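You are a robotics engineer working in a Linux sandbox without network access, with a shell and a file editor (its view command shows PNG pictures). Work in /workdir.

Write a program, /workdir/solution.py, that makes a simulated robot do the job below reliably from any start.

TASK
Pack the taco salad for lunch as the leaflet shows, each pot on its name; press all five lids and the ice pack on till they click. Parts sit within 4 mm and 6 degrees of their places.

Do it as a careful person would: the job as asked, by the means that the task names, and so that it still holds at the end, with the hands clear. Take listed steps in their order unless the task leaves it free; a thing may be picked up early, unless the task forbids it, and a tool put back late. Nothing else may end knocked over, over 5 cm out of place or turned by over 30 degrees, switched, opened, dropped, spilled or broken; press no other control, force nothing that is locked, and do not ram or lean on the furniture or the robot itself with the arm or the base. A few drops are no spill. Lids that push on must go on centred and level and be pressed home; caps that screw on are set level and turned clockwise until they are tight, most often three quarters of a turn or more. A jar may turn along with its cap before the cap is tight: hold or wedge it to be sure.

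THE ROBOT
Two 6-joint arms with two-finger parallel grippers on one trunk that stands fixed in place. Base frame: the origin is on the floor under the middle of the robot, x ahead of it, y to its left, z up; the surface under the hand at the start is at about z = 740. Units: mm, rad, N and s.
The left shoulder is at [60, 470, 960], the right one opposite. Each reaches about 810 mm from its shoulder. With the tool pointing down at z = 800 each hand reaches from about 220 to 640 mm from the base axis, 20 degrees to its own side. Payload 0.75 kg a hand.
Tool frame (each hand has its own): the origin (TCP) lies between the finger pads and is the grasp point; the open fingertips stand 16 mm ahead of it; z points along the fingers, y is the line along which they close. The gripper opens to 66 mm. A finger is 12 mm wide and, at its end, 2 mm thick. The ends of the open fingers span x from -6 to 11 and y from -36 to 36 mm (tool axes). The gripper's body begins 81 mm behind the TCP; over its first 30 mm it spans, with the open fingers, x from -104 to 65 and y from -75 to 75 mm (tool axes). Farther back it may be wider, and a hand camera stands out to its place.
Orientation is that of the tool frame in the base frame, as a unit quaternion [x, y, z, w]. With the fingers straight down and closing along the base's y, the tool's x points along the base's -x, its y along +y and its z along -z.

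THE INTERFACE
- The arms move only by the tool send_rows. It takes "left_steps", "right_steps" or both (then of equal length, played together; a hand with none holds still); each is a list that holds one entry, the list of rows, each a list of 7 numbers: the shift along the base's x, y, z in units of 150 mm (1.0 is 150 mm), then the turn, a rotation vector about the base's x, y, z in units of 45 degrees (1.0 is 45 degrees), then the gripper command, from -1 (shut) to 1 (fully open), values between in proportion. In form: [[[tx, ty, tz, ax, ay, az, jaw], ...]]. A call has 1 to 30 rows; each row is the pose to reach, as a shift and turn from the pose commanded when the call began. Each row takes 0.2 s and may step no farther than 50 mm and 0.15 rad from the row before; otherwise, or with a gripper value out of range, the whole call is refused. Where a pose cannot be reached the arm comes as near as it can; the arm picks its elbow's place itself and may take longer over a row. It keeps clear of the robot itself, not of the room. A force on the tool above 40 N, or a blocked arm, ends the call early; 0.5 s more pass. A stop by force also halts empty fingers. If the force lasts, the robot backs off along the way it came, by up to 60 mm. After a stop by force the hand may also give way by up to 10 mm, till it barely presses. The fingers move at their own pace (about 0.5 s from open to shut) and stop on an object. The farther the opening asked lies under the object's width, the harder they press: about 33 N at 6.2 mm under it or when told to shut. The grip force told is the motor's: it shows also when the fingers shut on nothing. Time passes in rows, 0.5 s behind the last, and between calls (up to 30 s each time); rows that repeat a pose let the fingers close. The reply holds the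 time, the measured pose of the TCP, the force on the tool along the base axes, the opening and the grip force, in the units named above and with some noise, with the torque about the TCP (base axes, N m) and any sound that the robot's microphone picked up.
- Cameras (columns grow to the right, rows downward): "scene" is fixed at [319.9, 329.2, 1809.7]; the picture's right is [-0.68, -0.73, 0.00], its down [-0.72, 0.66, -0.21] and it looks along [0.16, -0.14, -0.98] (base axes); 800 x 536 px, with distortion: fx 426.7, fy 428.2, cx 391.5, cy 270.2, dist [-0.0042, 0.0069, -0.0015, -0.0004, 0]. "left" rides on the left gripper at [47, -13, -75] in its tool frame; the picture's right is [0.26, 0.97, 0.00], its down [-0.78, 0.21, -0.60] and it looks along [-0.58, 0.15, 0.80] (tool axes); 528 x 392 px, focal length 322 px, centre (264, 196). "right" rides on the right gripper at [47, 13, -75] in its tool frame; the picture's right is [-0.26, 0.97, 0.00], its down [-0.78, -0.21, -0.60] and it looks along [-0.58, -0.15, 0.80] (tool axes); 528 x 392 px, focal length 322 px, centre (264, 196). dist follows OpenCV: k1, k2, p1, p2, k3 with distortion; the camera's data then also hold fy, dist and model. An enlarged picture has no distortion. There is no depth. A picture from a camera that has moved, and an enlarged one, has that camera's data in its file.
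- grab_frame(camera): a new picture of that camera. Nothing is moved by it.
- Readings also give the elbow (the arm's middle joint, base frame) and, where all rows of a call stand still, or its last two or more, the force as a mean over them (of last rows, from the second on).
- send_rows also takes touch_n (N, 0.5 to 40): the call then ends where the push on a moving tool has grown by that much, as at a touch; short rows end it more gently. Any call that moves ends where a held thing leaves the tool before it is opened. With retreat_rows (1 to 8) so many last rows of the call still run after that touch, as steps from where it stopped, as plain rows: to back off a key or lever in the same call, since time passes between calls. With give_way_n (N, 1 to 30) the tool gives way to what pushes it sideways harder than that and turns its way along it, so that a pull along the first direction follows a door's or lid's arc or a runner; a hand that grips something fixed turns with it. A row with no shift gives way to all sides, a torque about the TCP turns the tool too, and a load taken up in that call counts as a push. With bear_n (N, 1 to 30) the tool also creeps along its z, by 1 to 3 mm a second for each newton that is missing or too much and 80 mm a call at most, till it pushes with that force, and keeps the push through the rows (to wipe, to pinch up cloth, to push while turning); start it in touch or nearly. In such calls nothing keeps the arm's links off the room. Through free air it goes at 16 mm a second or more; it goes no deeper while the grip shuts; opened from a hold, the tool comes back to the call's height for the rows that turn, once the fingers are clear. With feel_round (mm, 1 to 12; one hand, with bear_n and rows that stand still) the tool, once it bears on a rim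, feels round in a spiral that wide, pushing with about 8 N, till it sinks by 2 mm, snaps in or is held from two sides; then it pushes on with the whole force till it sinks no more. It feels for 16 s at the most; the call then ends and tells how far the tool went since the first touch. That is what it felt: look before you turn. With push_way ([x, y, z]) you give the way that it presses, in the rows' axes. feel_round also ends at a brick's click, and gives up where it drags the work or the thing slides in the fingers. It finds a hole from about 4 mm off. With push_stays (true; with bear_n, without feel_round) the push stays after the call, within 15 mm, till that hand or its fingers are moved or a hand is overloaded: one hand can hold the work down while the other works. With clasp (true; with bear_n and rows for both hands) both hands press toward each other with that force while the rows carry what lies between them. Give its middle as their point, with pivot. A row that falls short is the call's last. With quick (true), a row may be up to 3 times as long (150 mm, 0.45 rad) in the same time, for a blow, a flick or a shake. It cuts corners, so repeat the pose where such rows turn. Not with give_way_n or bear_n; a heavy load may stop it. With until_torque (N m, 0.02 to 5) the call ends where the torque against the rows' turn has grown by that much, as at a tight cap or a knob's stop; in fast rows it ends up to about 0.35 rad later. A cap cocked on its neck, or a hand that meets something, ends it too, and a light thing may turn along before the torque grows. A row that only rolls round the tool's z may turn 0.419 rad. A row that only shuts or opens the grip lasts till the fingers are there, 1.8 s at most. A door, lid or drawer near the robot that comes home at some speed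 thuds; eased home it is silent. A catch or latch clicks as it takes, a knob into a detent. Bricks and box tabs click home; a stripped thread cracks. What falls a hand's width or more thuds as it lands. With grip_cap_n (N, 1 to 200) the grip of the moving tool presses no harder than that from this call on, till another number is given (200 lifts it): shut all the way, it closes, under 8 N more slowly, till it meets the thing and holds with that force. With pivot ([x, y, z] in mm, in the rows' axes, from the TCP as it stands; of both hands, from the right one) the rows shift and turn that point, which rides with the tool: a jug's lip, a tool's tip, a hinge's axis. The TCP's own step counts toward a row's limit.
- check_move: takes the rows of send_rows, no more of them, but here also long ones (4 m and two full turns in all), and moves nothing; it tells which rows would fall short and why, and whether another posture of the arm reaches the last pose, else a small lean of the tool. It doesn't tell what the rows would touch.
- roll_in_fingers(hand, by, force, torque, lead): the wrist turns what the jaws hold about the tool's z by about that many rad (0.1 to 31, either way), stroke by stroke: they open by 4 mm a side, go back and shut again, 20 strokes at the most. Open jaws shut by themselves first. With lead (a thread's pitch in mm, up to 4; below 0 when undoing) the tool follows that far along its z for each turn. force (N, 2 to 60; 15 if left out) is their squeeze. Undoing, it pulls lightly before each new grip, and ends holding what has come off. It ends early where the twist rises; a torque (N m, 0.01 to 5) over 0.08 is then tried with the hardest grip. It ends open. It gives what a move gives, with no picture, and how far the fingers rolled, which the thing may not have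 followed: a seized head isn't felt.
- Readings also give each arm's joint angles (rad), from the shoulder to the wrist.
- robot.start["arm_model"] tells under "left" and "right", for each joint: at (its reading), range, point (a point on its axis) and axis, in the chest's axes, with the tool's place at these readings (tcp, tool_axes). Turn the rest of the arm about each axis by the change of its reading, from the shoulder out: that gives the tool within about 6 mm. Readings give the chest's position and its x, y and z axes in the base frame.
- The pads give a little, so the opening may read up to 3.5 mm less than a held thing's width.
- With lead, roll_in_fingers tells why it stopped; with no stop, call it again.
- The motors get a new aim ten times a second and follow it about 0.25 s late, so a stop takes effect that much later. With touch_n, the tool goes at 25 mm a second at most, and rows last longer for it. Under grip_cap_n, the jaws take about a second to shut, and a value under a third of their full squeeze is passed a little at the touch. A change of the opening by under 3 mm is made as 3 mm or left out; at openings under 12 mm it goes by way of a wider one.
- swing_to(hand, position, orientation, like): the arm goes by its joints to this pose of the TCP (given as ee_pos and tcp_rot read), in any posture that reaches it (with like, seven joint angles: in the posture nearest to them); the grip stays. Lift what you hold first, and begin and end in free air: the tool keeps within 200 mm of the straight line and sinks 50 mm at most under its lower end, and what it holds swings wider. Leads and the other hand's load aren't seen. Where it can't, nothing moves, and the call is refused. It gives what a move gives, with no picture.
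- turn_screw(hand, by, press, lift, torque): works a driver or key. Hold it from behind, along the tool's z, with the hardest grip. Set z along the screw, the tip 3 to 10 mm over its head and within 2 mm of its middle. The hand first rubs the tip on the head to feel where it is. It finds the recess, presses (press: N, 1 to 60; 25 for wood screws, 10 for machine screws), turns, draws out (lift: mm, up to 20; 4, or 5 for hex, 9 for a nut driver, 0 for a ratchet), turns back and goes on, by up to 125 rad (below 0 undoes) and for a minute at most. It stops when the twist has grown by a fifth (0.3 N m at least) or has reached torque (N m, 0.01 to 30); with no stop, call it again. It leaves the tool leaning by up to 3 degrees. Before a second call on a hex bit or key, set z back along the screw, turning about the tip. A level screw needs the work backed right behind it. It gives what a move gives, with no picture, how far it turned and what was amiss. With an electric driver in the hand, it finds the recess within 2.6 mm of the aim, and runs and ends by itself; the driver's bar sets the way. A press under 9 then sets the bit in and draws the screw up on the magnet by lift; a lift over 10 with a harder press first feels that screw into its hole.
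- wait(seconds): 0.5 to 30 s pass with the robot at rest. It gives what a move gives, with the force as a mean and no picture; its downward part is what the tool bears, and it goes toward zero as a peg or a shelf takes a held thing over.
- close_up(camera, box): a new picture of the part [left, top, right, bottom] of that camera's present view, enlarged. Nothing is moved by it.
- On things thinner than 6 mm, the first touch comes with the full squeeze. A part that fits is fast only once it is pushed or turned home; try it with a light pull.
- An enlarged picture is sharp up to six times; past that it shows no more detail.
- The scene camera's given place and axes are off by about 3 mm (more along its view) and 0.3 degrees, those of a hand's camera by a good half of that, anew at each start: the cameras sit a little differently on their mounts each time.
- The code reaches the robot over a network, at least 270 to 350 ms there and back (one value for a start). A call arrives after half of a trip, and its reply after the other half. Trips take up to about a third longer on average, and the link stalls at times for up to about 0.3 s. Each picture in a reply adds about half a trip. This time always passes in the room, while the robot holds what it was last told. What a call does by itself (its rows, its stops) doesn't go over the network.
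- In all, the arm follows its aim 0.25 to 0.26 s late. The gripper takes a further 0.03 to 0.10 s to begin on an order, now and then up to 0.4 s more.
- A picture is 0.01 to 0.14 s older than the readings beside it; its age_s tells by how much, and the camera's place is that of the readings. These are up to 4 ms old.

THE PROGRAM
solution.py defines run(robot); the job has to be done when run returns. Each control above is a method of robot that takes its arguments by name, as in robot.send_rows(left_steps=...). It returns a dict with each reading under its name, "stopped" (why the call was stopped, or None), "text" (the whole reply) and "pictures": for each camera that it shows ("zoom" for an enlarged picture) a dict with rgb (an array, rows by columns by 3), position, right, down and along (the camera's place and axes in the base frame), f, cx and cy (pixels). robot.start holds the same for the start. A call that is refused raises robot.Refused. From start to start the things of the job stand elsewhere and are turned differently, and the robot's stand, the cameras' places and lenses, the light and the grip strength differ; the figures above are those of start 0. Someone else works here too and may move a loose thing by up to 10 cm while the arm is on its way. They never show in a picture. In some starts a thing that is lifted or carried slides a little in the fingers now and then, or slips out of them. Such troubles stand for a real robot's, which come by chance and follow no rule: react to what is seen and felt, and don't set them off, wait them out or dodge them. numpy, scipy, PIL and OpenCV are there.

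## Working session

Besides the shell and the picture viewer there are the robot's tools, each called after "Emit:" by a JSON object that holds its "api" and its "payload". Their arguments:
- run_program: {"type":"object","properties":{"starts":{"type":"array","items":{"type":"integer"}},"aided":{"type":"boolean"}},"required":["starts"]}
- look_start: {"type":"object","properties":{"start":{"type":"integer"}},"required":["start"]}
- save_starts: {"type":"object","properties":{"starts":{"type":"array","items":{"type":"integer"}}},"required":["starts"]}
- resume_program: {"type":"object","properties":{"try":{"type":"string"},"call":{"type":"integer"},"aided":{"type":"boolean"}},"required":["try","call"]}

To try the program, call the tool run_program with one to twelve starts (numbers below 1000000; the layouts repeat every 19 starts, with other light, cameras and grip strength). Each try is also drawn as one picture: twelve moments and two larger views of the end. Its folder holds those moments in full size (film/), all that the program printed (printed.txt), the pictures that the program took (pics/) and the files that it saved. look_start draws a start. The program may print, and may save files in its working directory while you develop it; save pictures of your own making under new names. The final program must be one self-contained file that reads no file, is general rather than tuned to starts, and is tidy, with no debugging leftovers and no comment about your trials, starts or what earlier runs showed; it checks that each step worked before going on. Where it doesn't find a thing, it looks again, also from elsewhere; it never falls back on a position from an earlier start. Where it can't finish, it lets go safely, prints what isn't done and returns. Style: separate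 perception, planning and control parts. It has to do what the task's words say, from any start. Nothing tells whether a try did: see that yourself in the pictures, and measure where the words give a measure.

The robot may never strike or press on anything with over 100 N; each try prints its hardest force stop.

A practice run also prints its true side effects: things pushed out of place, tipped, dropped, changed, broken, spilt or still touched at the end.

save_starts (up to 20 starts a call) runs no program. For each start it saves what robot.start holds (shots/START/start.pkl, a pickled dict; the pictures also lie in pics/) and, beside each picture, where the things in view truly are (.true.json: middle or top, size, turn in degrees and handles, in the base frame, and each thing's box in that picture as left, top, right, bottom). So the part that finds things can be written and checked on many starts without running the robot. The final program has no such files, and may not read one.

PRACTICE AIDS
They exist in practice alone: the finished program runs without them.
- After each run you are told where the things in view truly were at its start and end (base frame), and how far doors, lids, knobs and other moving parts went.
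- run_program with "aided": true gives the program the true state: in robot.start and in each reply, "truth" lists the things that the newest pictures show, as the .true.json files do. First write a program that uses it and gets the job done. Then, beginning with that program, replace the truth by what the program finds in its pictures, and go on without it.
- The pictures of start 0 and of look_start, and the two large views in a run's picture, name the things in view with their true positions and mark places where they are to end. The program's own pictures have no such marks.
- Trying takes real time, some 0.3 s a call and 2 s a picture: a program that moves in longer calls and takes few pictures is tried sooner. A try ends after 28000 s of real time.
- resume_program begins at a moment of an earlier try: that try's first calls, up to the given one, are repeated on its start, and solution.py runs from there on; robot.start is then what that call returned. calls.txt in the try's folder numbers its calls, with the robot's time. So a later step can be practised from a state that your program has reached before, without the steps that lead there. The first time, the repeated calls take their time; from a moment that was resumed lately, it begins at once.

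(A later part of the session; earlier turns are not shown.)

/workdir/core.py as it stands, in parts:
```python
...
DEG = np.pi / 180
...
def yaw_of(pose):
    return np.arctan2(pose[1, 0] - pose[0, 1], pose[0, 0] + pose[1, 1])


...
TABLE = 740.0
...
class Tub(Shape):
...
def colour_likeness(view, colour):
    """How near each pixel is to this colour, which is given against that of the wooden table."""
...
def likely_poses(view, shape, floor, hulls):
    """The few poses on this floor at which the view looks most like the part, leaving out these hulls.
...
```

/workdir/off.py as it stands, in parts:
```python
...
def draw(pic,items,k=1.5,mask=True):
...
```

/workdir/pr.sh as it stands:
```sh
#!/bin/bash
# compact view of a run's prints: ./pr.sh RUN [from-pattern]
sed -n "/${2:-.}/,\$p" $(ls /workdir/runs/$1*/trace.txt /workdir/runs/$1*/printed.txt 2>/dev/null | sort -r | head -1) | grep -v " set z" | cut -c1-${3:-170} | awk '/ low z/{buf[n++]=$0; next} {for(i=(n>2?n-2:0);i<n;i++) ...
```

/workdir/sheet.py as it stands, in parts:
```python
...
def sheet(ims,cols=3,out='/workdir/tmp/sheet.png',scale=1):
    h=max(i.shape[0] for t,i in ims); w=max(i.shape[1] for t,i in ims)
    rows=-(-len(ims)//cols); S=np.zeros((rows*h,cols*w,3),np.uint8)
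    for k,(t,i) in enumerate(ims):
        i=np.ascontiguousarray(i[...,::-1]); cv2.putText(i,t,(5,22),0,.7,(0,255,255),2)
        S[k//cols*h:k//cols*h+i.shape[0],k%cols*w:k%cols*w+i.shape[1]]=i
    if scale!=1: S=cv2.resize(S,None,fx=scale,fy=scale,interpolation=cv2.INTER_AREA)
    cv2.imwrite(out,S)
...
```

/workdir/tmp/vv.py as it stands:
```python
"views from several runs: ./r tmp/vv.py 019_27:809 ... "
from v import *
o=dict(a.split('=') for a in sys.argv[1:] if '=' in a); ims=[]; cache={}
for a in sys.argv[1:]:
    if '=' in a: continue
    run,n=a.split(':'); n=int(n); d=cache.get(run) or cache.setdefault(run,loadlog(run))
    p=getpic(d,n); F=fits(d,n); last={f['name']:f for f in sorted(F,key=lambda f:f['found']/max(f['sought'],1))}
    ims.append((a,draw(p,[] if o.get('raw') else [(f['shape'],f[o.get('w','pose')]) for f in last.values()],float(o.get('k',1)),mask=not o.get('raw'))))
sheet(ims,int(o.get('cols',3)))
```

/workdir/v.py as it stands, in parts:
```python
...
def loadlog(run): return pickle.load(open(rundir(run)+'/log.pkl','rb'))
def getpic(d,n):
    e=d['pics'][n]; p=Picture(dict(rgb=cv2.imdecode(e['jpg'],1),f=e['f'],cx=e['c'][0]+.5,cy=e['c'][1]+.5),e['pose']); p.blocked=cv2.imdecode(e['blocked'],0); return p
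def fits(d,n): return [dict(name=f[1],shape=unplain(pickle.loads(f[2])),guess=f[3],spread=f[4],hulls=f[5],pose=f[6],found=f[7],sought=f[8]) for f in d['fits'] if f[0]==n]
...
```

View /workdir/tmp/sheet.png

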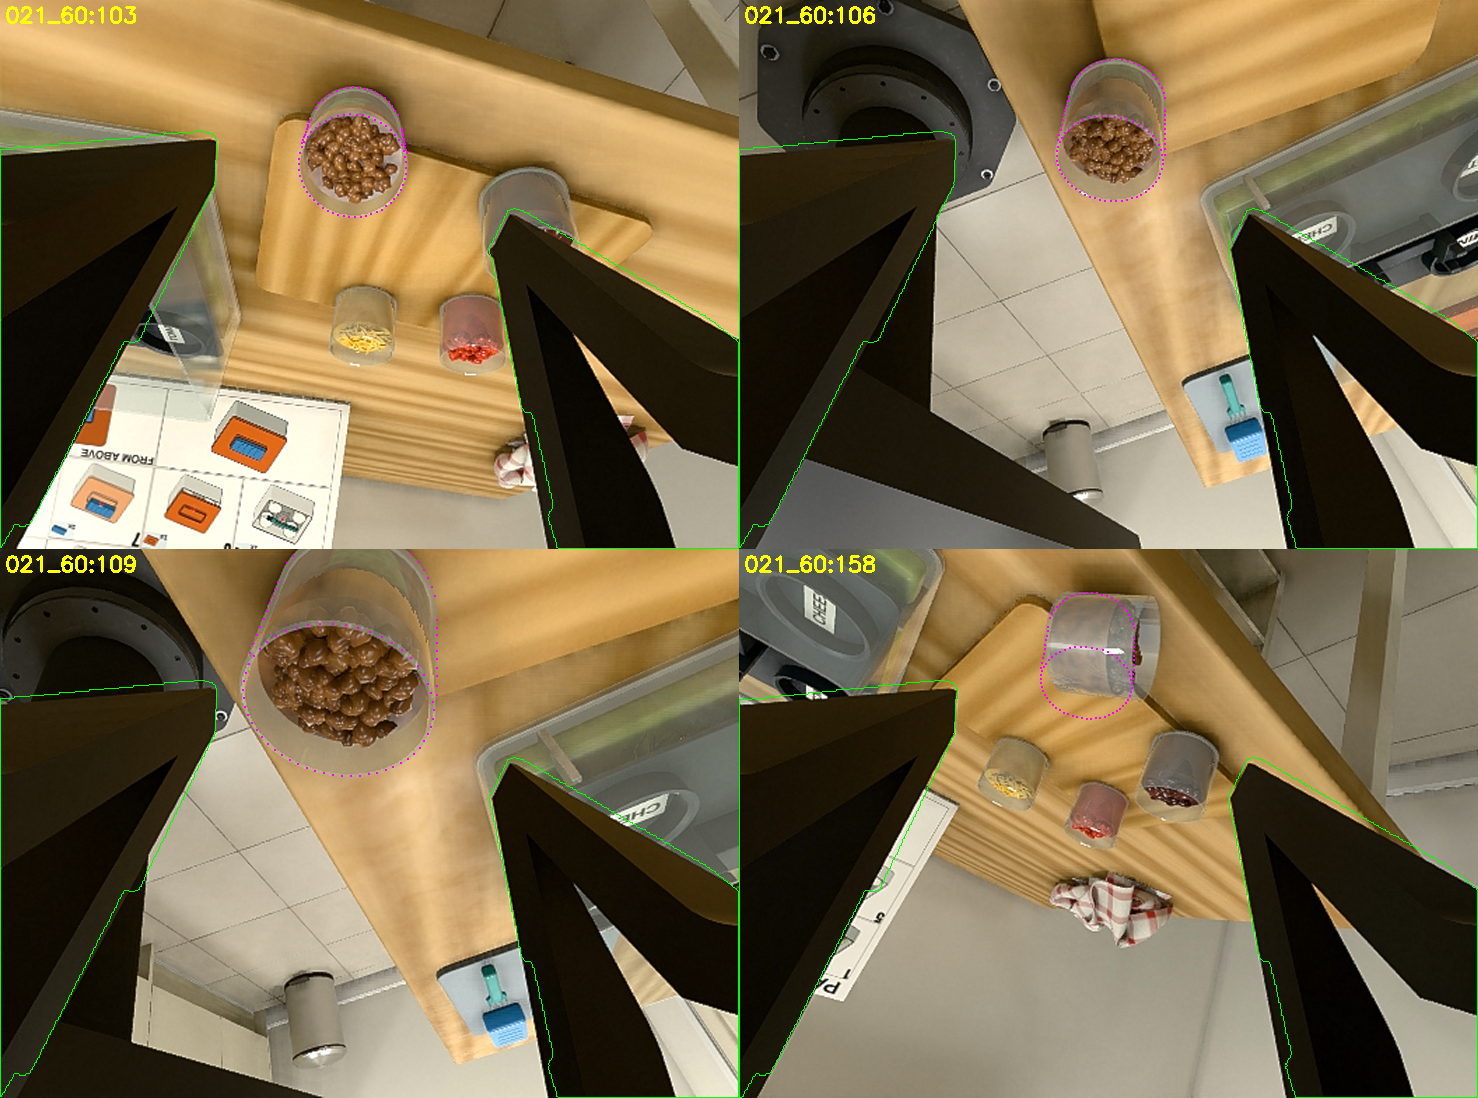

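```bash
cd /workdir && ./pr.sh 021_start74 "carry cheese" | head -70; ls runs/021_start74 | head -50
```

```text
STEP #228 t 510 carry cheese pot
 PLAN cheese pot [427.5 251.3 745.1 y-0 t0.3] left cost 1.1 lean 18 pt (0, 0, 34) head -60 stop False cpu 0.3
   #230 see cheese pot True *98/99 [-0.5  1.2  2.4 -0.2 -0.1  0.4] -> [427.1 251.8 746.8 y-2 t0.4]
   #233 see cheese pot True *82/82 [-0.5  0.5  0.7  0.1  0.3  0.1] -> [426.8 251.9 747.3 y-3 t0.3]
  #238 l low z 797.1 err [-0.8  0.5 -0.4  0.   0.2 -0. ] F [-0.6 -0.2  1. ]
  #239 l low z 791.8 err [ 0.4 -0.1  0.6 -0.1 -0.1 -0. ] F [ 0.4 -0.5 -0.5]
  #240 l shut -> 45.0
   #242 see cheese pot(held) True *77/80 77/80 77/80 [-0.1 -0.1 -0.2 -0.2  0.2  0. ] -> [425.4 252.8 771.3 y-3 t0.2]
   #244 TEXT heard: thud | stopped in row 7 (left hand): the held thing left the tool; the commanded pose is now the measured one
Trouble: the left arm stopped: stopped in row 7 (left hand): the held thing left the tool; the commanded pose is now the measured one
STEP #244 t 544 take_stock
The cheese pot has slipped out of the fingers.
   #255 see tub lid True 336/340  -> [635.9 -285.4 740.0 y8 t0.0]
   #255 see holder True 356/397 356/397  -> [400.1 8.0 774.5 y0 t0.2]
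   #255 see pot lid True 73/73  -> [458.0 -198.1 744.7 y0 t0.1]
   #255 see pot lid True 69/73  -> [457.7 -125.6 744.9 y0 t0.1]
   #255 see pot lid True 74/74  -> [458.1 -270.4 744.6 y0 t0.4]
   #255 see pot lid True 75/75  -> [458.3 -342.7 744.7 y0 t0.1]
   #255 see ice pack True 84/84  -> [338.6 -299.2 745.4 y70 t0.4]
   #255 see fork True 85/95 85/95 95/95  -> [347.2 -156.3 745.0 y-114 t0.2]
   #255 see grey board True 91/92  -> [412.8 -234.5 740.0 y90 t0.0]
   #255 see wooden board True 81/90 82/90  -> [387.8 302.5 740.0 y89 t0.0]
   #255 find cheese pot False 10/88 13/102 13/84 17/102
   #261 find cheese pot False 33/102 23/85 19/102 34/88
   #269 find cheese pot False 19/101 7/101 10/101 8/84
   #278 find cheese pot False 15/93 18/79 14/70 17/100
   #288 find cheese pot False 19/102 29/102 26/92 15/88
   #297 find cheese pot False 19/91 21/96 16/101 12/101
   #303 find cheese pot False 20/93 11/67 13/67 8/62
   #311 find cheese pot False 11/92 14/101 11/85 8/61
   #320 find cheese pot False 13/63 8/68 10/64 26/90
Trouble: not found: cheese pot
STEP #320 t 678 take_stock
   #330 see tub lid True 334/339  -> [635.9 -285.4 740.0 y8 t0.0]
   #330 see holder True 355/397 355/397  -> [400.1 8.0 774.5 y0 t0.2]
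   #330 see pot lid True 73/73  -> [458.0 -198.1 744.7 y0 t0.1]
   #330 see pot lid True 71/73  -> [457.7 -125.6 744.9 y0 t0.1]
   #330 see pot lid True 74/74  -> [458.1 -270.4 744.6 y0 t0.4]
   #330 see pot lid True 74/75  -> [458.3 -342.7 744.7 y0 t0.1]
   #330 see ice pack True 84/84  -> [338.6 -299.2 745.4 y70 t0.4]
   #330 see fork True 85/95 85/95 95/95  -> [347.2 -156.3 745.0 y-114 t0.2]
   #330 see grey board True 91/92  -> [412.8 -234.5 740.0 y90 t0.0]
   #330 see wooden board True 86/90  -> [387.8 302.5 740.0 y89 t0.0]
   #330 find cheese pot False 9/88 14/102 16/84 17/102
   #336 find cheese pot False 29/101 12/72 17/101 15/102
   #344 find cheese pot False 26/101 10/101 3/101 16/89
   #353 find cheese pot False 20/101 12/68 15/72 29/100
   #363 find cheese pot False 13/102 25/102 22/88 16/79
   #372 find cheese pot False 19/91 21/98 15/101 12/101
   #378 find cheese pot False 16/88 12/69 12/68 7/66
   #386 find cheese pot False 19/94 19/102 8/75 17/101
   #395 find cheese pot False 11/63 10/64 10/63 22/102
Trouble: not found: cheese pot
STEP #395 t 812 take_stock
   #405 see tub lid True 335/340  -> [635.9 -285.4 740.0 y8 t0.0]
   #405 see holder True 356/397 357/397  -> [400.1 8.0 774.5 y0 t0.2]
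   #405 see pot lid True 73/73  -> [458.0 -198.1 744.7 y0 t0.1]
   #405 see pot lid True 69/73  -> [457.7 -125.6 744.9 y0 t0.1]
   #405 see pot lid True 74/74  -> [458.1 -270.4 744.6 y0 t0.4]
   #405 see pot lid True 75/75  -> [458.3 -342.7 744.7 y0 t0.1]
   #405 see ice pack True 84/84  -> [338.6 -299.2 745.4 y70 t0.4]
   #405 see fork True 85/95 85/95 92/95  -> [347.2 -156.3 745.0 y-114 t0.2]
   #405 see grey board True 91/92  -> [412.8 -234.5 740.0 y90 t0.0]
   #405 see wooden board True 78/90 80/90  -> [387.8 302.5 740.0 y89 t0.0]
   #405 find cheese pot False 12/90 14/102 12/84 14/102
   #411 find cheese pot False 31/94 30/100 23/93 33/87
   #419 find cheese pot False 24/101 10/102 16/90 16/101
   #428 find cheese pot False 17/91 15/71 14/78 13/95
   #438 find cheese pot False 18/102 18/102 27/93 13/80
   #447 find cheese pot False 22/101 26/96 16/102 12/101
calls.txt
ck0.pkl
ck100.pkl
ck11.pkl
ck132.pkl
ck134.pkl
ck139.pkl
ck150.pkl
ck186.pkl
ck189.pkl
ck20.pkl
ck226.pkl
ck228.pkl
ck244.pkl
ck31.pkl
ck320.pkl
ck395.pkl
ck4.pkl
ck470.pkl
ck49.pkl
ck545.pkl
ck98.pkl
film
film.png
log.pkl
pics
printed.txt
solution.py
trace.txt
```

View /workdir/runs/021_start74/film.png

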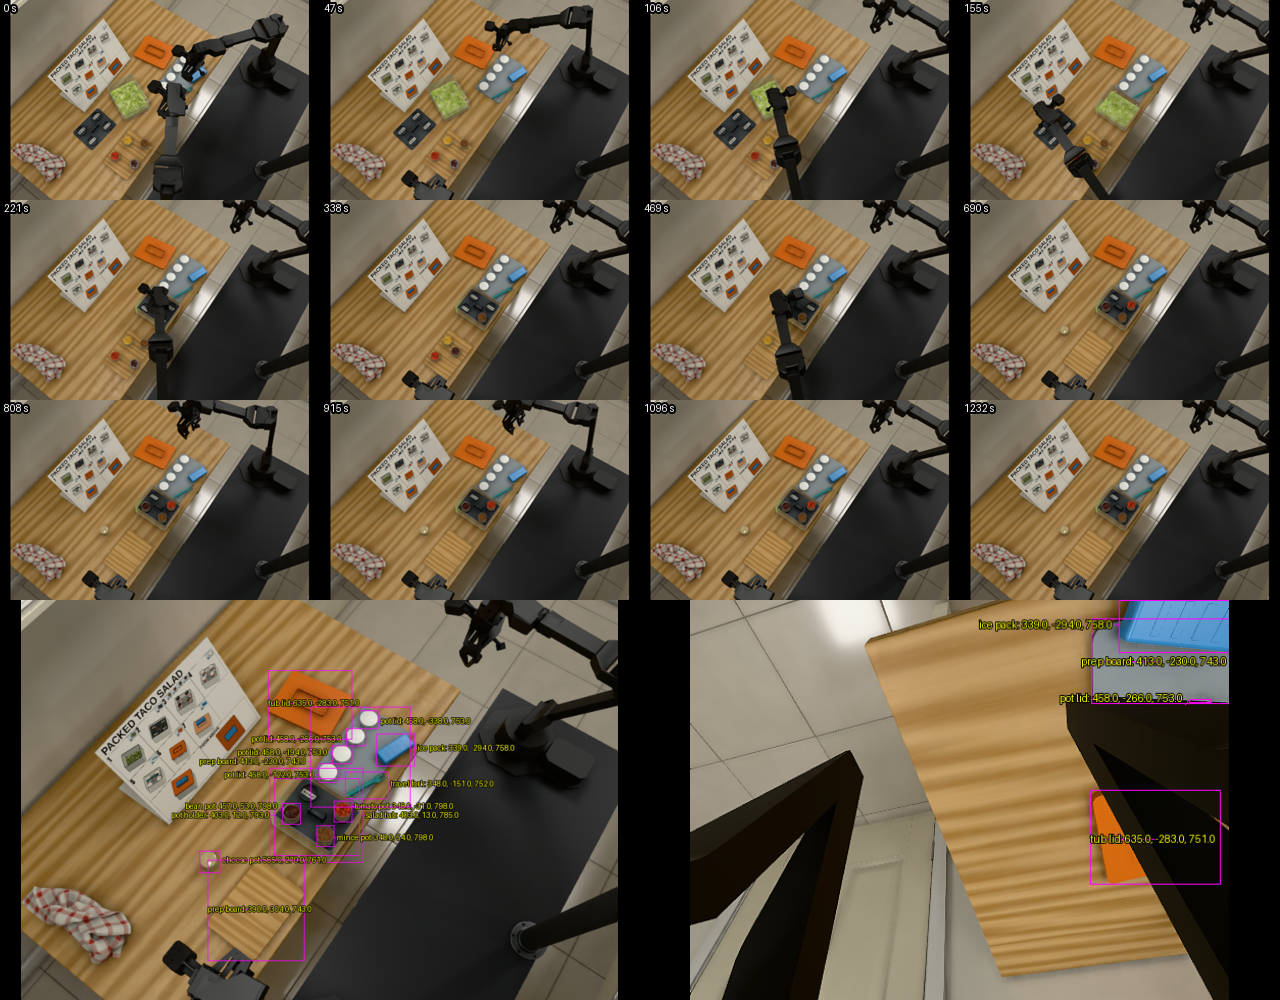

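```bash
cd /workdir && cat v.py; ls runs/021_start74/pics | sed -n 1,200p | tr '\n' ' '; ./r tmp/vv.py 021_74:255 021_74:261 021_74:288 raw=1 cols=3 k=0.5
```

```text
"view logged hand pictures with fit overlays: ./r v.py RUN n1 n2 ... [cols=3] [k=1]"
from off import *
import core
def unplain(p):
    if p[0]=='Group': return Group([(unplain(s),q) for s,q in p[1]],[(unplain(s),q) for s,q in p[2]])
    s=object.__new__(getattr(core,p[0])); s.__dict__.update(p[1]); return s
def loadlog(run): return pickle.load(open(rundir(run)+'/log.pkl','rb'))
def getpic(d,n):
    e=d['pics'][n]; p=Picture(dict(rgb=cv2.imdecode(e['jpg'],1),f=e['f'],cx=e['c'][0]+.5,cy=e['c'][1]+.5),e['pose']); p.blocked=cv2.imdecode(e['blocked'],0); return p
def fits(d,n): return [dict(name=f[1],shape=unplain(pickle.loads(f[2])),guess=f[3],spread=f[4],hulls=f[5],pose=f[6],found=f[7],sought=f[8]) for f in d['fits'] if f[0]==n]
def loadscan(path):
    e=pickle.load(open(path,'rb')); p=Picture(dict(rgb=cv2.imdecode(e['png'],1),f=e['f'],cx=e['c'][0]+.5,cy=e['c'][1]+.5),e['pose']); p.blocked=cv2.imdecode(e['blocked'],0); return p
if __name__=='__main__':
    o=dict(a.split('=') for a in sys.argv[2:] if '=' in a); d=loadlog(sys.argv[1]); ims=[]
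    for n in [int(a) for a in sys.argv[2:] if '=' not in a]:
        p=getpic(d,n); F=fits(d,n); last={f['name']:f for f in sorted(F,key=lambda f:f['found']/max(f['sought'],1))}
        ims.append((str(n),draw(p,[] if o.get('raw') else [(f['shape'],f[o.get('w','pose')]) for f in last.values()],float(o.get('k',1)),mask=not o.get('raw'))))
    sheet(ims,int(o.get('cols',3)))
000_left.json 000_left.png 000_right.json 000_right.png 000_scene.json 000_scene.png 001_left.json 001_left.png 003_right.json 003_right.png 006_scene.json 006_scene.png 007_zoom.json 007_zoom.png 008_zoom.json 008_zoom.png 009_zoom.json 009_zoom.png 010_zoom.json 010_zoom.png 011_zoom.json 011_zoom.png 012_zoom.json 012_zoom.png 015_right.json 015_right.png 018_right.json 018_right.png 022_right.json 022_right.png 025_right.json 025_right.png 031_left.json 031_left.png 034_left.json 034_left.png 038_left.json 038_left.png 041_left.json 041_left.png 044_left.json 044_left.png 048_left.json 048_left.png 065_left.json 065_left.png 069_left.json 069_left.png 071_left.json 071_left.png 075_left.json 075_left.png 079_left.json 079_left.png 091_left.json 091_left.png 098_left.json 098_left.png 118_left.json 118_left.png 126_left.json 126_left.png 129_left.json 129_left.png 132_left.json 132_left.png 141_left.json 141_left.png 146_left.json 146_left.png 149_left.json 149_left.png 157_left.json 157_left.png 165_left.json 165_left.png 167_left.json 167_left.png 170_left.json 170_left.png 176_scene.json 176_scene.png 177_zoom.json 177_zoom.png 178_zoom.json 178_zoom.png 179_zoom.json 179_zoom.png 180_zoom.json 180_zoom.png 181_zoom.json 181_zoom.png 182_zoom.json 182_zoom.png 184_left.json 184_left.png 187_left.json 187_left.png 195_left.json 195_left.png 201_left.json 201_left.png 204_left.json 204_left.png 216_left.json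 216_left.png 225_left.json 225_left.png 227_left.json 227_left.png 230_left.json 230_left.png 240_left.json 240_left.png 246_left.json 246_left.png 249_left.json 249_left.png 260_left.json 260_left.png 267_left.json 267_left.png 269_left.json 269_left.png 273_left.json 273_left.png 282_left.json 282_left.png 290_scene.json 290_scene.png 291_zoom.json 291_zoom.png 292_zoom.json 292_zoom.png 293_zoom.json 293_zoom.png 294_zoom.json 294_zoom.png 295_zoom.json 295_zoom.png 296_zoom.json 296_zoom.png 298_left.json 298_left.png 299_zoom.json 299_zoom.png 300_zoom.json 300_zoom.png 301_zoom.json 301_zoom.png 302_zoom.json 302_zoom.png 306_right.json 306_right.png 307_zoom.json 307_zoom.png 308_zoom.json 308_zoom.png 309_zoom.json 309_zoom.png 310_zoom.json 310_zoom.png 316_left.json 316_left.png 317_zoom.json 317_zoom.png 318_zoom.json 318_zoom.png 319_zoom.json 319_zoom.png 320_zoom.json 320_zoom.png 326_right.json 326_right.png 327_zoom.json 327_zoom.png 328_zoom.json 328_zoom.png 329_zoom.json 329_zoom.png 330_zoom.json 330_zoom.png 336_left.json 336_left.png 337_zoom.json 337_zoom.png 338_zoom.json 338_zoom.png 339_zoom.json 339_zoom.png 340_zoom.json 340_zoom.png 344_right.json 344_right.png 345_zoom.json 345_zoom.png 346_zoom.json 346_zoom.png 351_left.json 351_left.png 
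```

View /workdir/tmp/sheet.png

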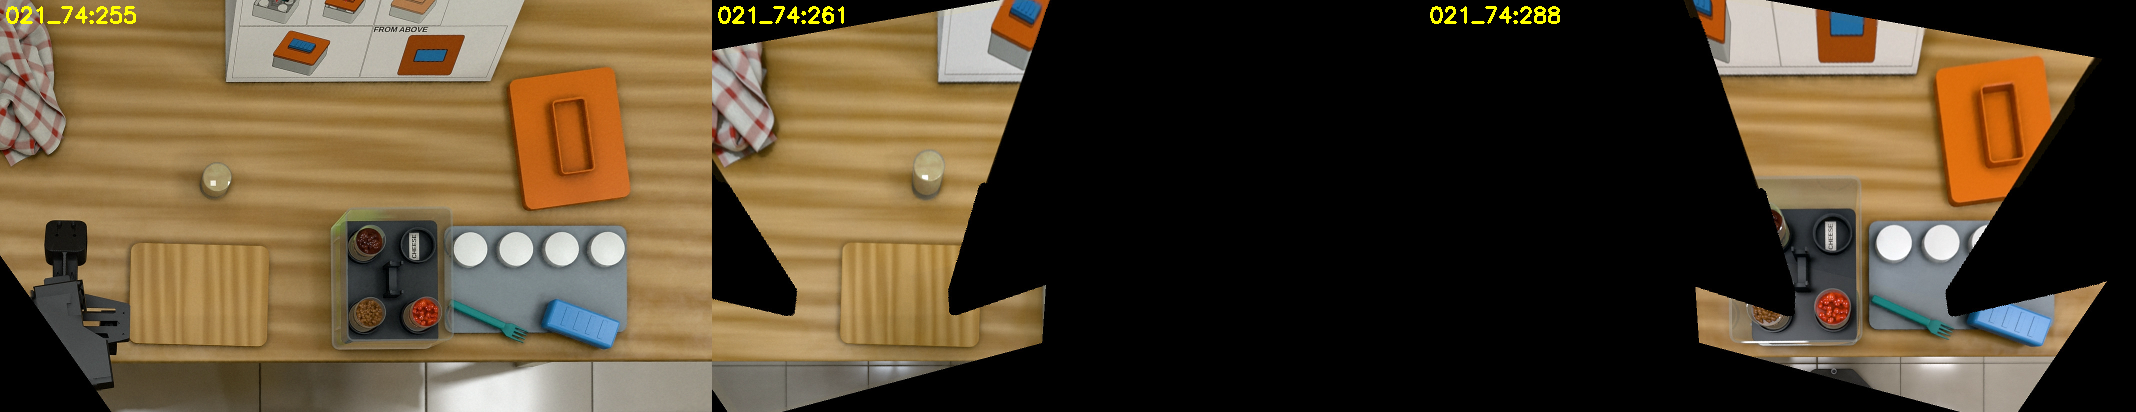

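```bash
cd /workdir && ./pr.sh 021_start65 | head -40; cat tmp/t4.py; cat tmp/t6.py; cat off.py
```

```text
STEP #0 t 0 start
STEP #4 t 5 take_stock
   #9 find tub lid False 158/370 158/370 149/370 149/370 40/368 40/368 38/166 38/166
   #9 find holder True 282/292 [606.1 292.3 740.0 y-90 t0.0]
   #9 find tub False 192/345 192/345 13/122 13/122 67/268 67/268 75/327 75/327
   #9 find pot lid False 22/78 38/77 12/78 9/77
   #9 find pot lid False 22/78 38/77 12/78 9/77
   #9 find pot lid False 22/78 38/77 12/78 9/77
   #9 find pot lid False 22/78 38/77 12/78 9/77
   #9 find ice pack False 9/84 9/84 4/84 4/84
   #9 find fork False 23/95 31/95
   #9 find mince pot False 6/57 23/103 10/73 32/102
   #9 find beans pot False 29/101 34/102
   #9 find tomato pot True 96/102 [459.3 302.9 745.0 y0 t0.5]
   #9 find cheese pot True 57/102 [479.3 190.1 745.0 y-0 t0.0]
   #9 find grey board False 
   #9 find wooden board False 
   #15 find tub lid False 
   #15 find tub False 48/147 48/147 51/151 51/151 46/200 46/200 13/81 13/81
   #15 find pot lid False 43/76 37/67 12/59 22/78
   #15 find pot lid False 43/76 37/67 12/59 22/78
   #15 find pot lid False 43/76 37/67 12/59 22/78
   #15 find pot lid False 43/76 37/67 12/59 22/78
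   #15 find ice pack False 
   #15 find fork False 
   #15 find mince pot False 21/102 18/102 18/83 13/48
   #15 find beans pot True 95/95 [376.3 310.0 745.3 y-1 t0.1]
   #15 find grey board False 
   #15 find wooden board True 59/64 [411.2 296.8 740.0 y91 t0.0]
   #23 find tub lid True 197/197 [614.2 -151.0 740.0 y92 t0.0]
   #23 find tub False 14/119 14/119 33/209 33/209 20/136 20/136
   #23 find pot lid True 70/72 [463.0 -322.3 744.5 y-0 t0.2]
   #23 find pot lid True 67/72 [455.6 -250.6 744.4 y-0 t0.2]
   #23 find pot lid True 37/40 [447.9 -178.8 744.4 y-0 t0.1]
   #23 find pot lid False 23/74 14/77 18/78 17/61
   #23 find ice pack True 84/84 [375.6 -303.5 744.2 y96 t0.4]
   #23 find fork False 41/69 26/70
   #23 find mince pot False 7/73 33/102 19/102 8/76
   #23 find grey board True 85/88 [406.8 -218.8 739.9 y96 t0.0]
   #32 find tub False 182/308 182/308 83/278 83/278 29/102 29/102
from v import *
import core
NAMES={'tub':'salad tub','holder':'pot holder','fork':'travel fork','beans pot':'bean pot'}
def test(dd):
    d=pickle.load(open(dd+'/log.pkl','rb')); s=int(dd.split('start')[1])
    ns=[n for n,e in d['pics'].items() if e['state'] is None and e['f']>700]
    p=getpic(d,min(ns)); w=World([]); w.scene.local=p.pose; w.filter.loosen(w.scene,spread_of(4,8,.35,.35)); p.fix_to(w.scene); p.rough=True
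    t=time.time(); miss=w.find_all(p,list(w.everything)); out=[]
    for b in w.boards:
        T=[t for t in truths(s%19) if t['name']=='prep board' and t['size'][0]==2*b.shape.half[0]]
        out.append(None if b.local is None else (np.r_[b.pose[:2,3]-T[0]['centre'][:2],wrapped(yaw_of(b.pose)/DEG-T[0]['yaw'],180)].round(0) if T else b.pose[:2,3]))
    print(dd[5:],[m.name for m in miss],*out,front_edge(p),round(time.time()-t,1),flush=True); return w,p
if __name__=='__main__':
  for dd in sorted(glob.glob('runs/0'+sys.argv[1]+'_start*')):
    if glob.glob(dd+'/log.pkl'): test(dd)
from v import *
d=loadlog('019_28'); n=min(n for n,e in d['pics'].items() if e['state'] is None and e['f']>700); p=getpic(d,n)
a=cv2.resize(p.rgb,None,fx=.6,fy=.6,interpolation=cv2.INTER_AREA)
b=cv2.resize(np.repeat((colour_likeness(p,(0.12, -0.26, -0.43))*255).astype(np.uint8)[...,None],3,2),None,fx=.6,fy=.6,interpolation=cv2.INTER_AREA)
sheet([('28',a),('grey',b)],2)
"offline use of core.py on logged pictures"
import pickle,glob,re,json,time,sys
from core import *
from sheet import sheet
np.set_printoptions(suppress=True,linewidth=200,precision=2,sign=' ')
class Fake:
    def __init__(s,start): s.start=start
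def rundir(run): return (glob.glob(f'/workdir/runs/{run}') or glob.glob(f'/workdir/runs/{run[:3]}_start{run[4:]}') or glob.glob(f'/workdir/runs/{run}*'))[0]
def loadrun(run):
    d=pickle.load(open(rundir(run)+'/log.pkl','rb')); rb=Fake(d['start'])
    return d,{h:Arm(rb,h) for h in('left','right')}
def shots(d,pat):
    return [(e['tag'],k,p,e['state']) for e in d['log'] for k,p in e['r'].get('pictures',{}).items() if re.fullmatch(pat,e['tag'])]
def handpic(arm,shot,state):
    arm.take(state); pic=Picture(shot,arm.pose@arm.mount)
    pic.blocked=pic.mask_of([carry(arm.pose,h) for h in finger_hulls(arm.opening)],1.0); return pic
def truths(layout): return json.load(open(f'/workdir/shots/{layout}/pics/000_scene.true.json'))['things']
def tpose(t): return flat_pose([*t['centre'][:2],t['foot_top_z'][0]],t['yaw']*DEG)
def truth(layout,name): return [tpose(t) for t in truths(layout) if t['name']==name]
def draw(pic,items,k=1.5,mask=True):
    im=cv2.resize(pic.rgb,None,fx=k,fy=k,interpolation=cv2.INTER_CUBIC)
    if mask:
        cs,_=cv2.findContours(cv2.resize(pic.blocked,None,fx=k,fy=k,interpolation=cv2.INTER_NEAREST),cv2.RETR_LIST,cv2.CHAIN_APPROX_NONE); cv2.drawContours(im,cs,-1,(0,255,0),1)
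    for shape,pose in items:
        for e in shape.edges(carry(inverse(pose),pic.pose[:3,3])):
            for u in pic.project(carry(pose,e.points)):
                u=((u+.5)*k-.5).round().astype(int)
                if 0<=u[0]<im.shape[1]-1 and 0<=u[1]<im.shape[0]-1: im[u[1]:u[1]+2,u[0]:u[0]+2]=(255,0,255)
    return im
def fmt(step): return np.r_[step[:3],step[3:]/DEG]
from scipy.optimize import least_squares
def tune(shape,names,views,rounds=3,common=None):
    """views: [pic,pose,spread,hulls]; names: attr or attr[i]. common: spread of a step shared by all views"""
    def get(n): return eval('s.'+n,dict(s=shape))
    def put(n,v):
        if '[' in n: a,i=n[:-1].split('['); t=list(getattr(shape,a)); t[int(i)]=v; setattr(shape,a,tuple(t))
        else: setattr(shape,n,v)
    for rd in range(rounds):
        H=np.eye(len(names))*.3; g=np.zeros(len(names)); rs=[]
        for pic,T,S,hulls in views:
            f=fit_pose(pic,shape,T,S,hulls)
            if f.support<.5 or f.sought<25: continue
            mask=pic.mask_of(hulls,1.5); offs=np.arange(-3,3.1,.25); resp,sl=edge_responses(pic,shape,f.pose,mask,offs)
            k=resp.argmax(1); r=offs[k]; w=(resp.max(1)>.7)/(1+(r/1.)**2)**2; rs.append(abs(r[w>0]))
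            eye=carry(inverse(f.pose),pic.pose[:3,3]); pts=lambda:np.vstack([e.points for e in shape.edges(eye)])
            P0=pts(); W=carry(f.pose,P0); seen=pic.shows(pic.project(W),mask)&((W-pic.pose[:3,3])@pic.pose[:3,2]>20); J=[]
            for n in names:
                v=get(n); put(n,v+1e-5); P1=pts(); put(n,v)
                J.append((((P1-P0)/1e-5@f.pose[:3,:3].T)[seen]*sl[:,:3]).sum(1) if P1.shape==P0.shape else 0*r)
            J=np.array(J).T; K=np.linalg.inv(S); A=sl.T@(sl*w[:,None])+K; B=J.T@(sl*w[:,None]); gp=sl.T@(w*r)+K@step_between(f.pose,T)
            H+=J.T@(J*w[:,None])-B@np.linalg.solve(A,B.T); g+=J.T@(w*r)-B@np.linalg.solve(A,gp)
        dx=np.linalg.solve(H,g)
        for n,e in zip(names,dx): put(n,get(n)+e)
        print({n:round(float(get(n)),2) for n in names},len(rs),'mean px',np.concatenate(rs).mean().round(3))
    print('sd',np.sqrt(np.diag(np.linalg.inv(H))))
```

View /workdir/runs/021_start65/film.png

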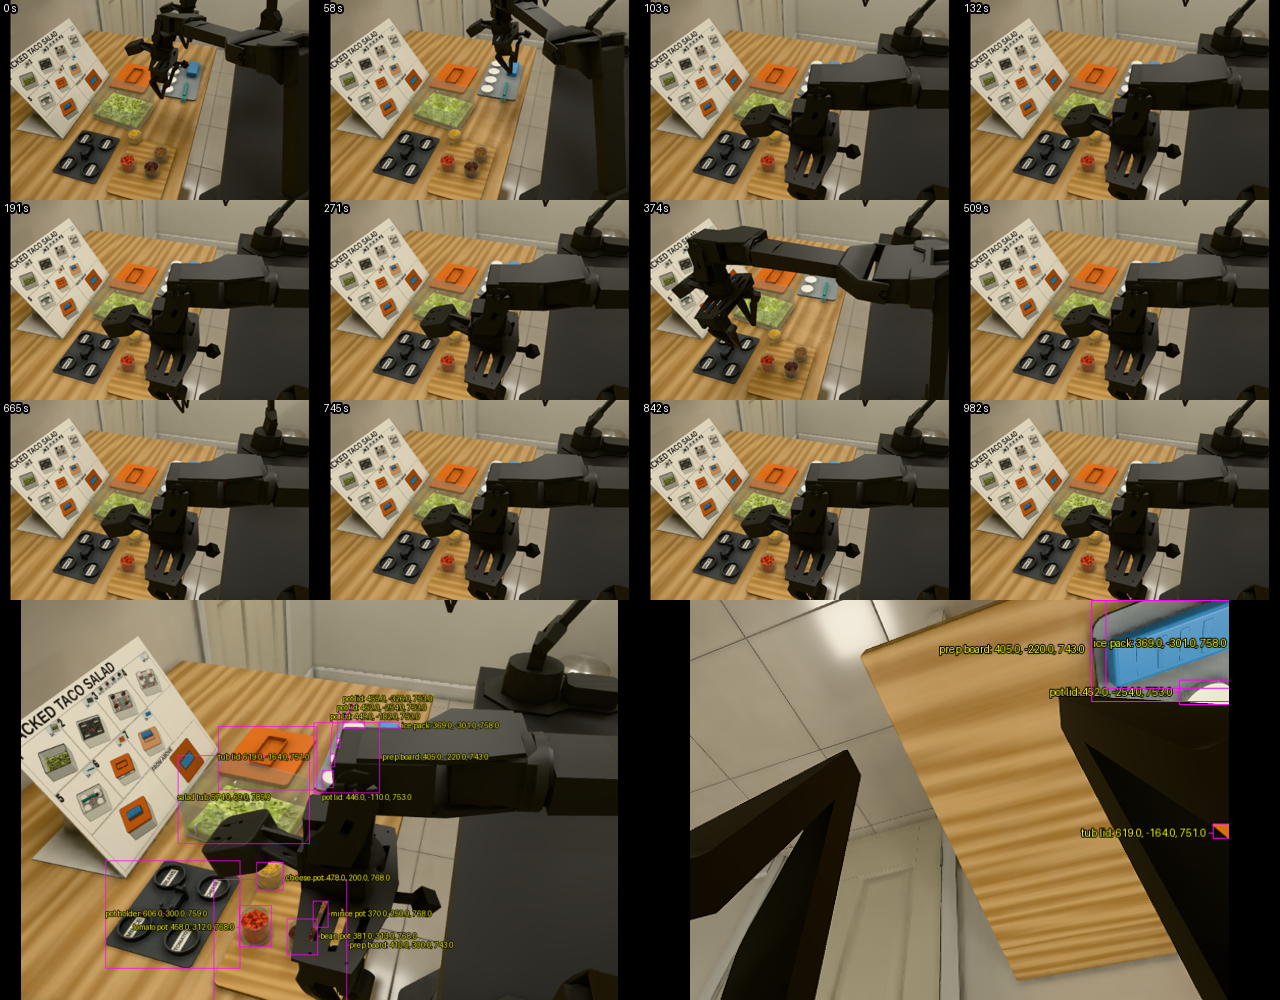

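```bash
cd /workdir && grep "find tub \|find mince" runs/021_start65/trace.txt | head -24; cat > tmp/t9.py <<'E'
from v import *
d=loadlog('021_65'); ims=[]
for n in [9,32,42,57,66]:
    if n not in d['pics']: print('no',n,sorted(d['pics'])[:12]); continue
    p=getpic(d,n); F=[f for f in fits(d,n) if f['name']=='tub']
    L=likely_poses(p,Tub(),TABLE,[])
    print(n,[(round(float(s),2),q[:2,3].round(),round(yaw_of(q)/DEG)) for s,q in L],[(f['pose'][:3,3].round(),f['found'],f['sought']) for f in F[::2]])
    a=draw(p,[(F[0]['shape'],F[0]['pose'])],1)[:,300:1100]
    b=np.repeat((colour_likeness(p,Tub.colour)*255).astype(np.uint8)[...,None],3,2)[:,300:1100]
    ims+=[(str(n),cv2.resize(a,None,fx=.7,fy=.7,interpolation=cv2.INTER_AREA)),('l',cv2.resize(b,None,fx=.7,fy=.7,interpolation=cv2.INTER_AREA))]
sheet(ims,4)
E
./r tmp/t9.py
```

```text
   #9 find tub lid False 158/370 158/370 149/370 149/370 40/368 40/368 38/166 38/166
   #9 find tub False 192/345 192/345 13/122 13/122 67/268 67/268 75/327 75/327
   #9 find mince pot False 6/57 23/103 10/73 32/102
   #15 find tub lid False 
   #15 find tub False 48/147 48/147 51/151 51/151 46/200 46/200 13/81 13/81
   #15 find mince pot False 21/102 18/102 18/83 13/48
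   #23 find tub lid True 197/197 [614.2 -151.0 740.0 y92 t0.0]
   #23 find tub False 14/119 14/119 33/209 33/209 20/136 20/136
   #23 find mince pot False 7/73 33/102 19/102 8/76
   #32 find tub False 182/308 182/308 83/278 83/278 29/102 29/102
   #32 find mince pot False 22/92 24/83 13/76 18/88
   #42 find tub False 31/221 31/221 31/137 31/137 30/114 30/114 44/222 44/222
   #42 find mince pot False 34/101 9/100 15/101 35/101
   #51 find tub False 48/141 48/141 39/96 39/96
   #51 find mince pot False 23/85 21/102 26/93 15/101
   #57 find tub False 24/129 24/129 40/123 40/123 27/111 27/111
   #57 find mince pot False 10/50 20/99 8/74 6/74
   #65 find tub False 63/245 63/245 139/177 139/177 36/147 36/147 29/108 29/108
   #65 find mince pot False 23/96 18/99 15/100 19/46
   #74 find tub False 9/47 9/47 29/151 29/151 13/83 13/83
   #74 find mince pot False 22/88 11/100 10/88 24/94
   #82 find tub False 191/345 191/345 63/268 63/268 7/136 7/136 61/333 61/333
   #82 find mince pot False 20/101 10/67 25/103 15/102
   #88 find tub False 38/144 38/144 35/134 35/134 33/204 33/204 23/110 23/110
9 [(0.29, array([ 570.,   66.]), 175), (0.15, array([ 759., -386.]), 90), (0.14, array([ 699.,   39.]), 165), (0.12, array([ 464.,  325.]), 110)] [(array([ 573.,   60.,  739.]), 192, 345), (array([ 770., -390.,  741.]), 13, 122), (array([ 697.,   45.,  740.]), 67, 268), (array([ 441.,  303.,  739.]), 75, 327)]
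32 [(0.38, array([ 572.,   63.]), 175), (0.11, array([ 661.,  339.]), 15), (0.1, array([ 454.,   78.]), 170)] [(array([ 572.,   72.,  743.]), 182, 308), (array([ 466.,   84.,  744.]), 83, 278), (array([ 667.,  330.,  745.]), 29, 102)]
42 [(0.23, array([ 591.,    1.]), 20), (0.15, array([ 704.,   39.]), 15), (0.12, array([ 663., -326.]), 170)] [(array([ 606.,    5.,  742.]), 31, 221), (array([ 728.,   40.,  742.]), 31, 137), (array([ 677., -339.,  740.]), 30, 114), (array([485., -30., 739.]), 44, 222)]
57 [(0.15, array([ 759., -414.]), 90), (0.12, array([ 469., -434.]), 0), (0.11, array([ 759., -297.]), 90)] [(array([ 763., -417.,  740.]), 24, 129), (array([ 461., -439.,  739.]), 40, 123), (array([ 761., -300.,  741.]), 27, 111)]
no 66 [1, 3, 9, 15, 23, 32, 42, 51, 57, 65, 74, 82]
```

View /workdir/tmp/sheet.png

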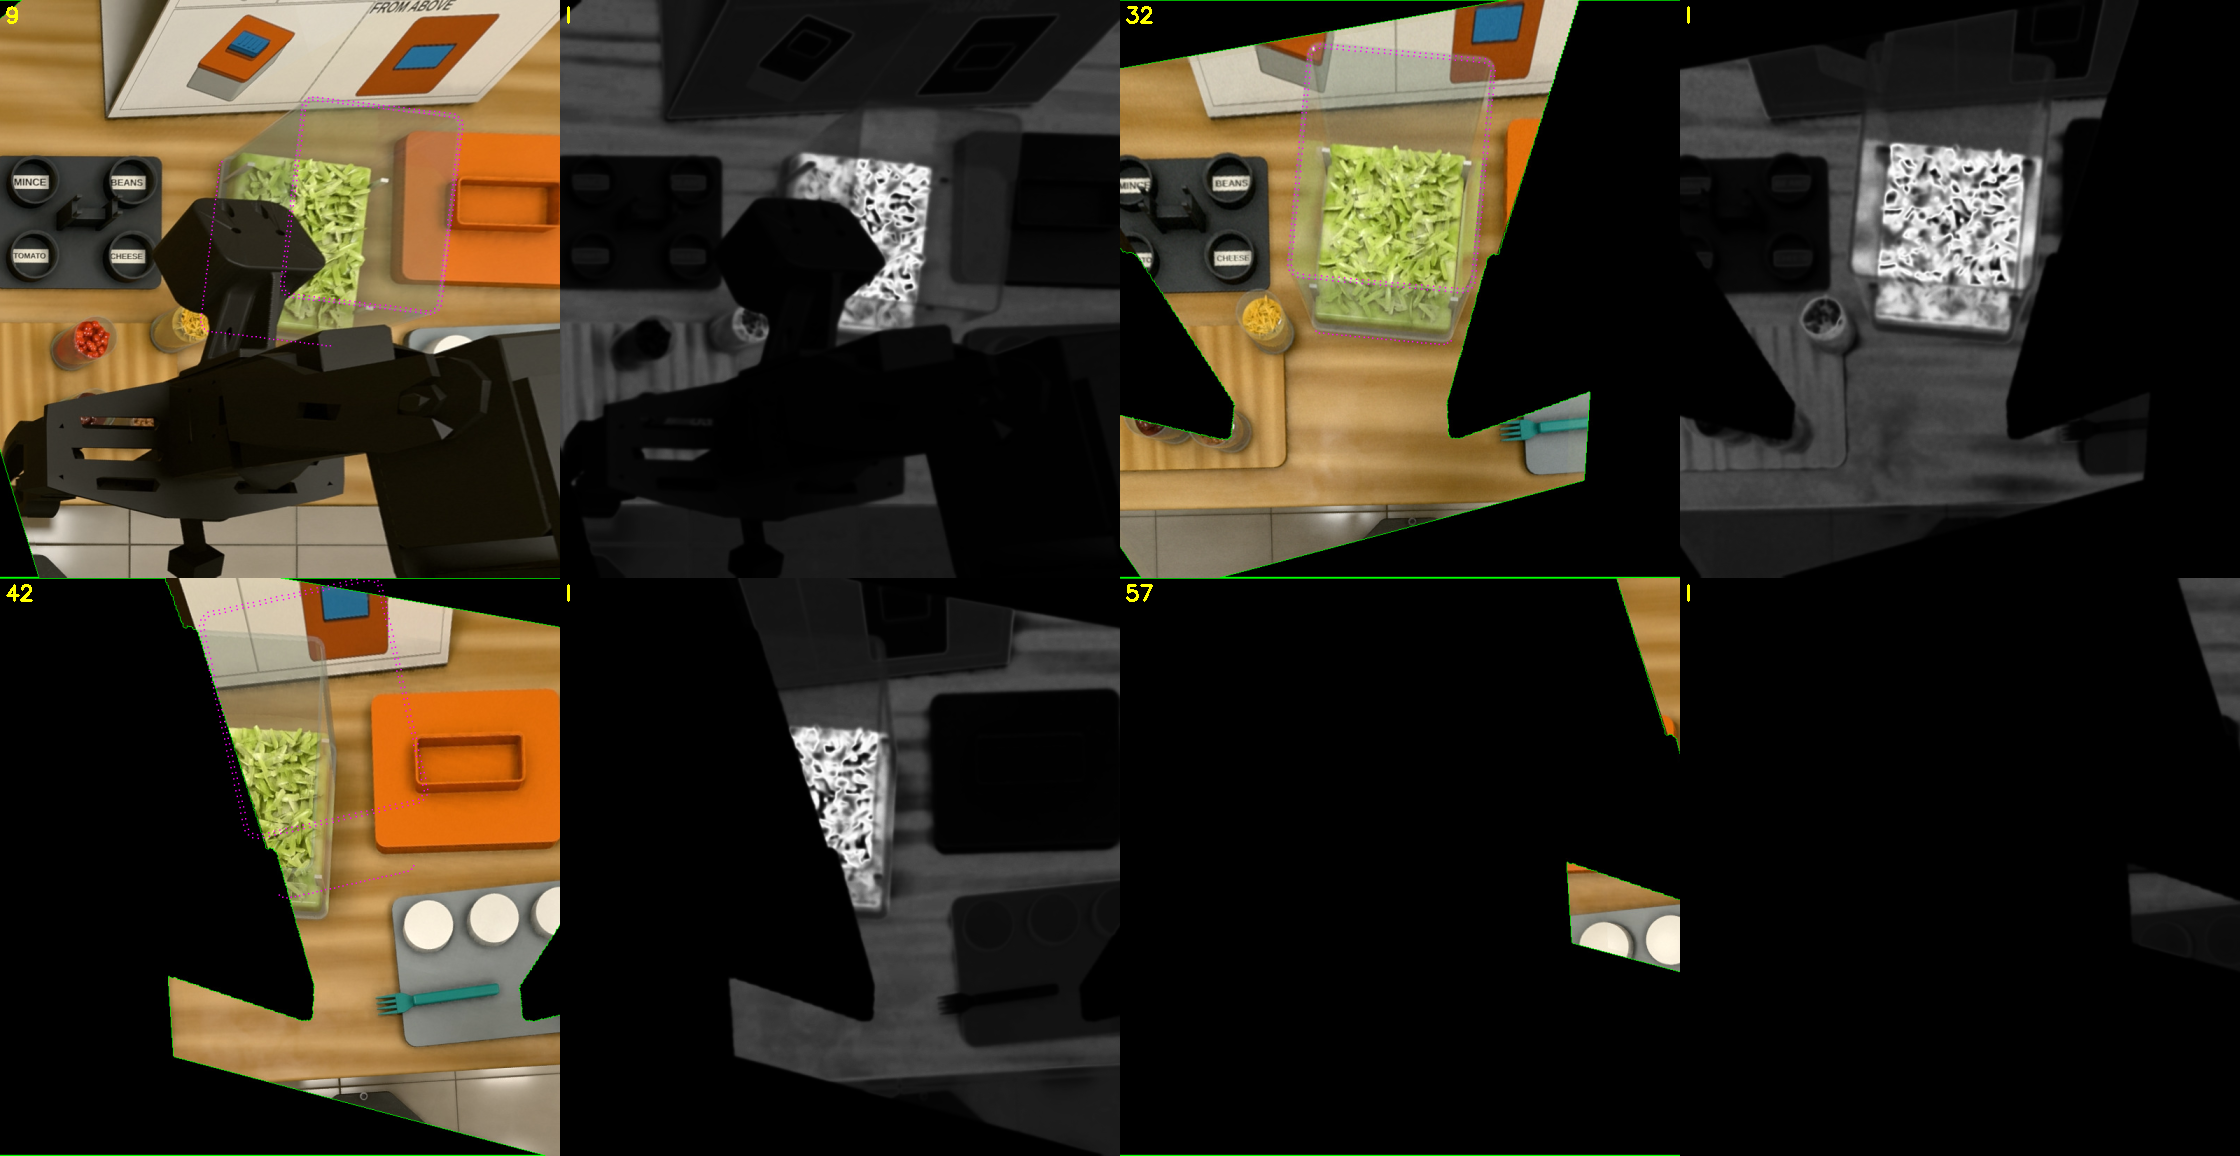

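```bash
cd /workdir && cp solution.py tmp/solution_021_dev.py && printf 'def run(robot):\n    robot.wait(seconds=1)\n' > solution.py && sed -n 284,290p runs/021_start74/calls.txt
```

```text
284 615.8 s grab_frame
285 616.3 s close_up
286 617.0 s close_up
287 617.5 s close_up
288 618.2 s close_up
289 623.6 s send_rows
290 627.2 s send_rows
```

Emit:
{"api": "resume_program", "payload": {"try": "021_start74", "call": 289}}

```text
start 74: the program ran to its end; ended at 626 s after 1 calls; force stops 0; side effects: none; picture: runs/022_start74/film.png
truly, at the start (base frame, mm): salad tub middle [571.0, 59.0, 785.0], turned 156.0 degrees; pot holder middle [623.0, 298.0, 759.0], turned -96.0 degrees; mince pot middle [349.0, 216.0, 768.0], turned 13.0 degrees; bean pot middle [329.0, 329.0, 768.0], turned -49.0 degrees; tomato pot middle [432.0, 353.0, 768.0], turned -92.0 degrees; cheese pot middle [429.0, 253.0, 768.0], turned -92.0 degrees; travel fork middle [348.0, -151.0, 752.0], turned -114.0 degrees; pot lid middle [458.0, -122.0, 753.0], turned -90.0 degrees; pot lid middle [458.0, -194.0, 753.0], turned -90.0 degrees; pot lid middle [458.0, -266.0, 753.0], turned -90.0 degrees; pot lid middle [458.0, -338.0, 753.0], turned -90.0 degrees; tub lid middle [635.0, -283.0, 751.0], turned -172.0 degrees; ice pack middle [339.0, -294.0, 758.0], turned 70.0 degrees; prep board middle [413.0, -230.0, 743.0], turned -90.0 degrees; prep board middle [390.0, 304.0, 743.0], turned -92.0 degrees
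truly, at the end (base frame, mm): salad tub middle [403.0, 13.0, 785.0], turned -180.0 degrees; pot holder middle [403.0, 12.0, 793.0], turned 0.0 degrees; mince pot middle [348.0, 54.0, 798.0], turned -56.0 degrees; bean pot middle [457.0, 53.0, 798.0], turned 35.0 degrees; tomato pot middle [348.0, -31.0, 798.0], turned 165.0 degrees; cheese pot middle [565.0, 279.0, 761.0], turned -61.0 degrees; travel fork middle [348.0, -151.0, 752.0], turned -114.0 degrees; pot lid middle [458.0, -122.0, 753.0], turned -90.0 degrees; pot lid middle [458.0, -194.0, 753.0], turned -90.0 degrees; pot lid middle [458.0, -266.0, 753.0], turned -90.0 degrees; pot lid middle [458.0, -338.0, 753.0], turned -90.0 degrees; tub lid middle [635.0, -283.0, 751.0], turned -172.0 degrees; ice pack middle [339.0, -294.0, 758.0], turned 70.0 degrees; prep board middle [413.0, -230.0, 743.0], turned -90.0 degrees; prep board middle [390.0, 304.0, 743.0], turned -92.0 degrees
```

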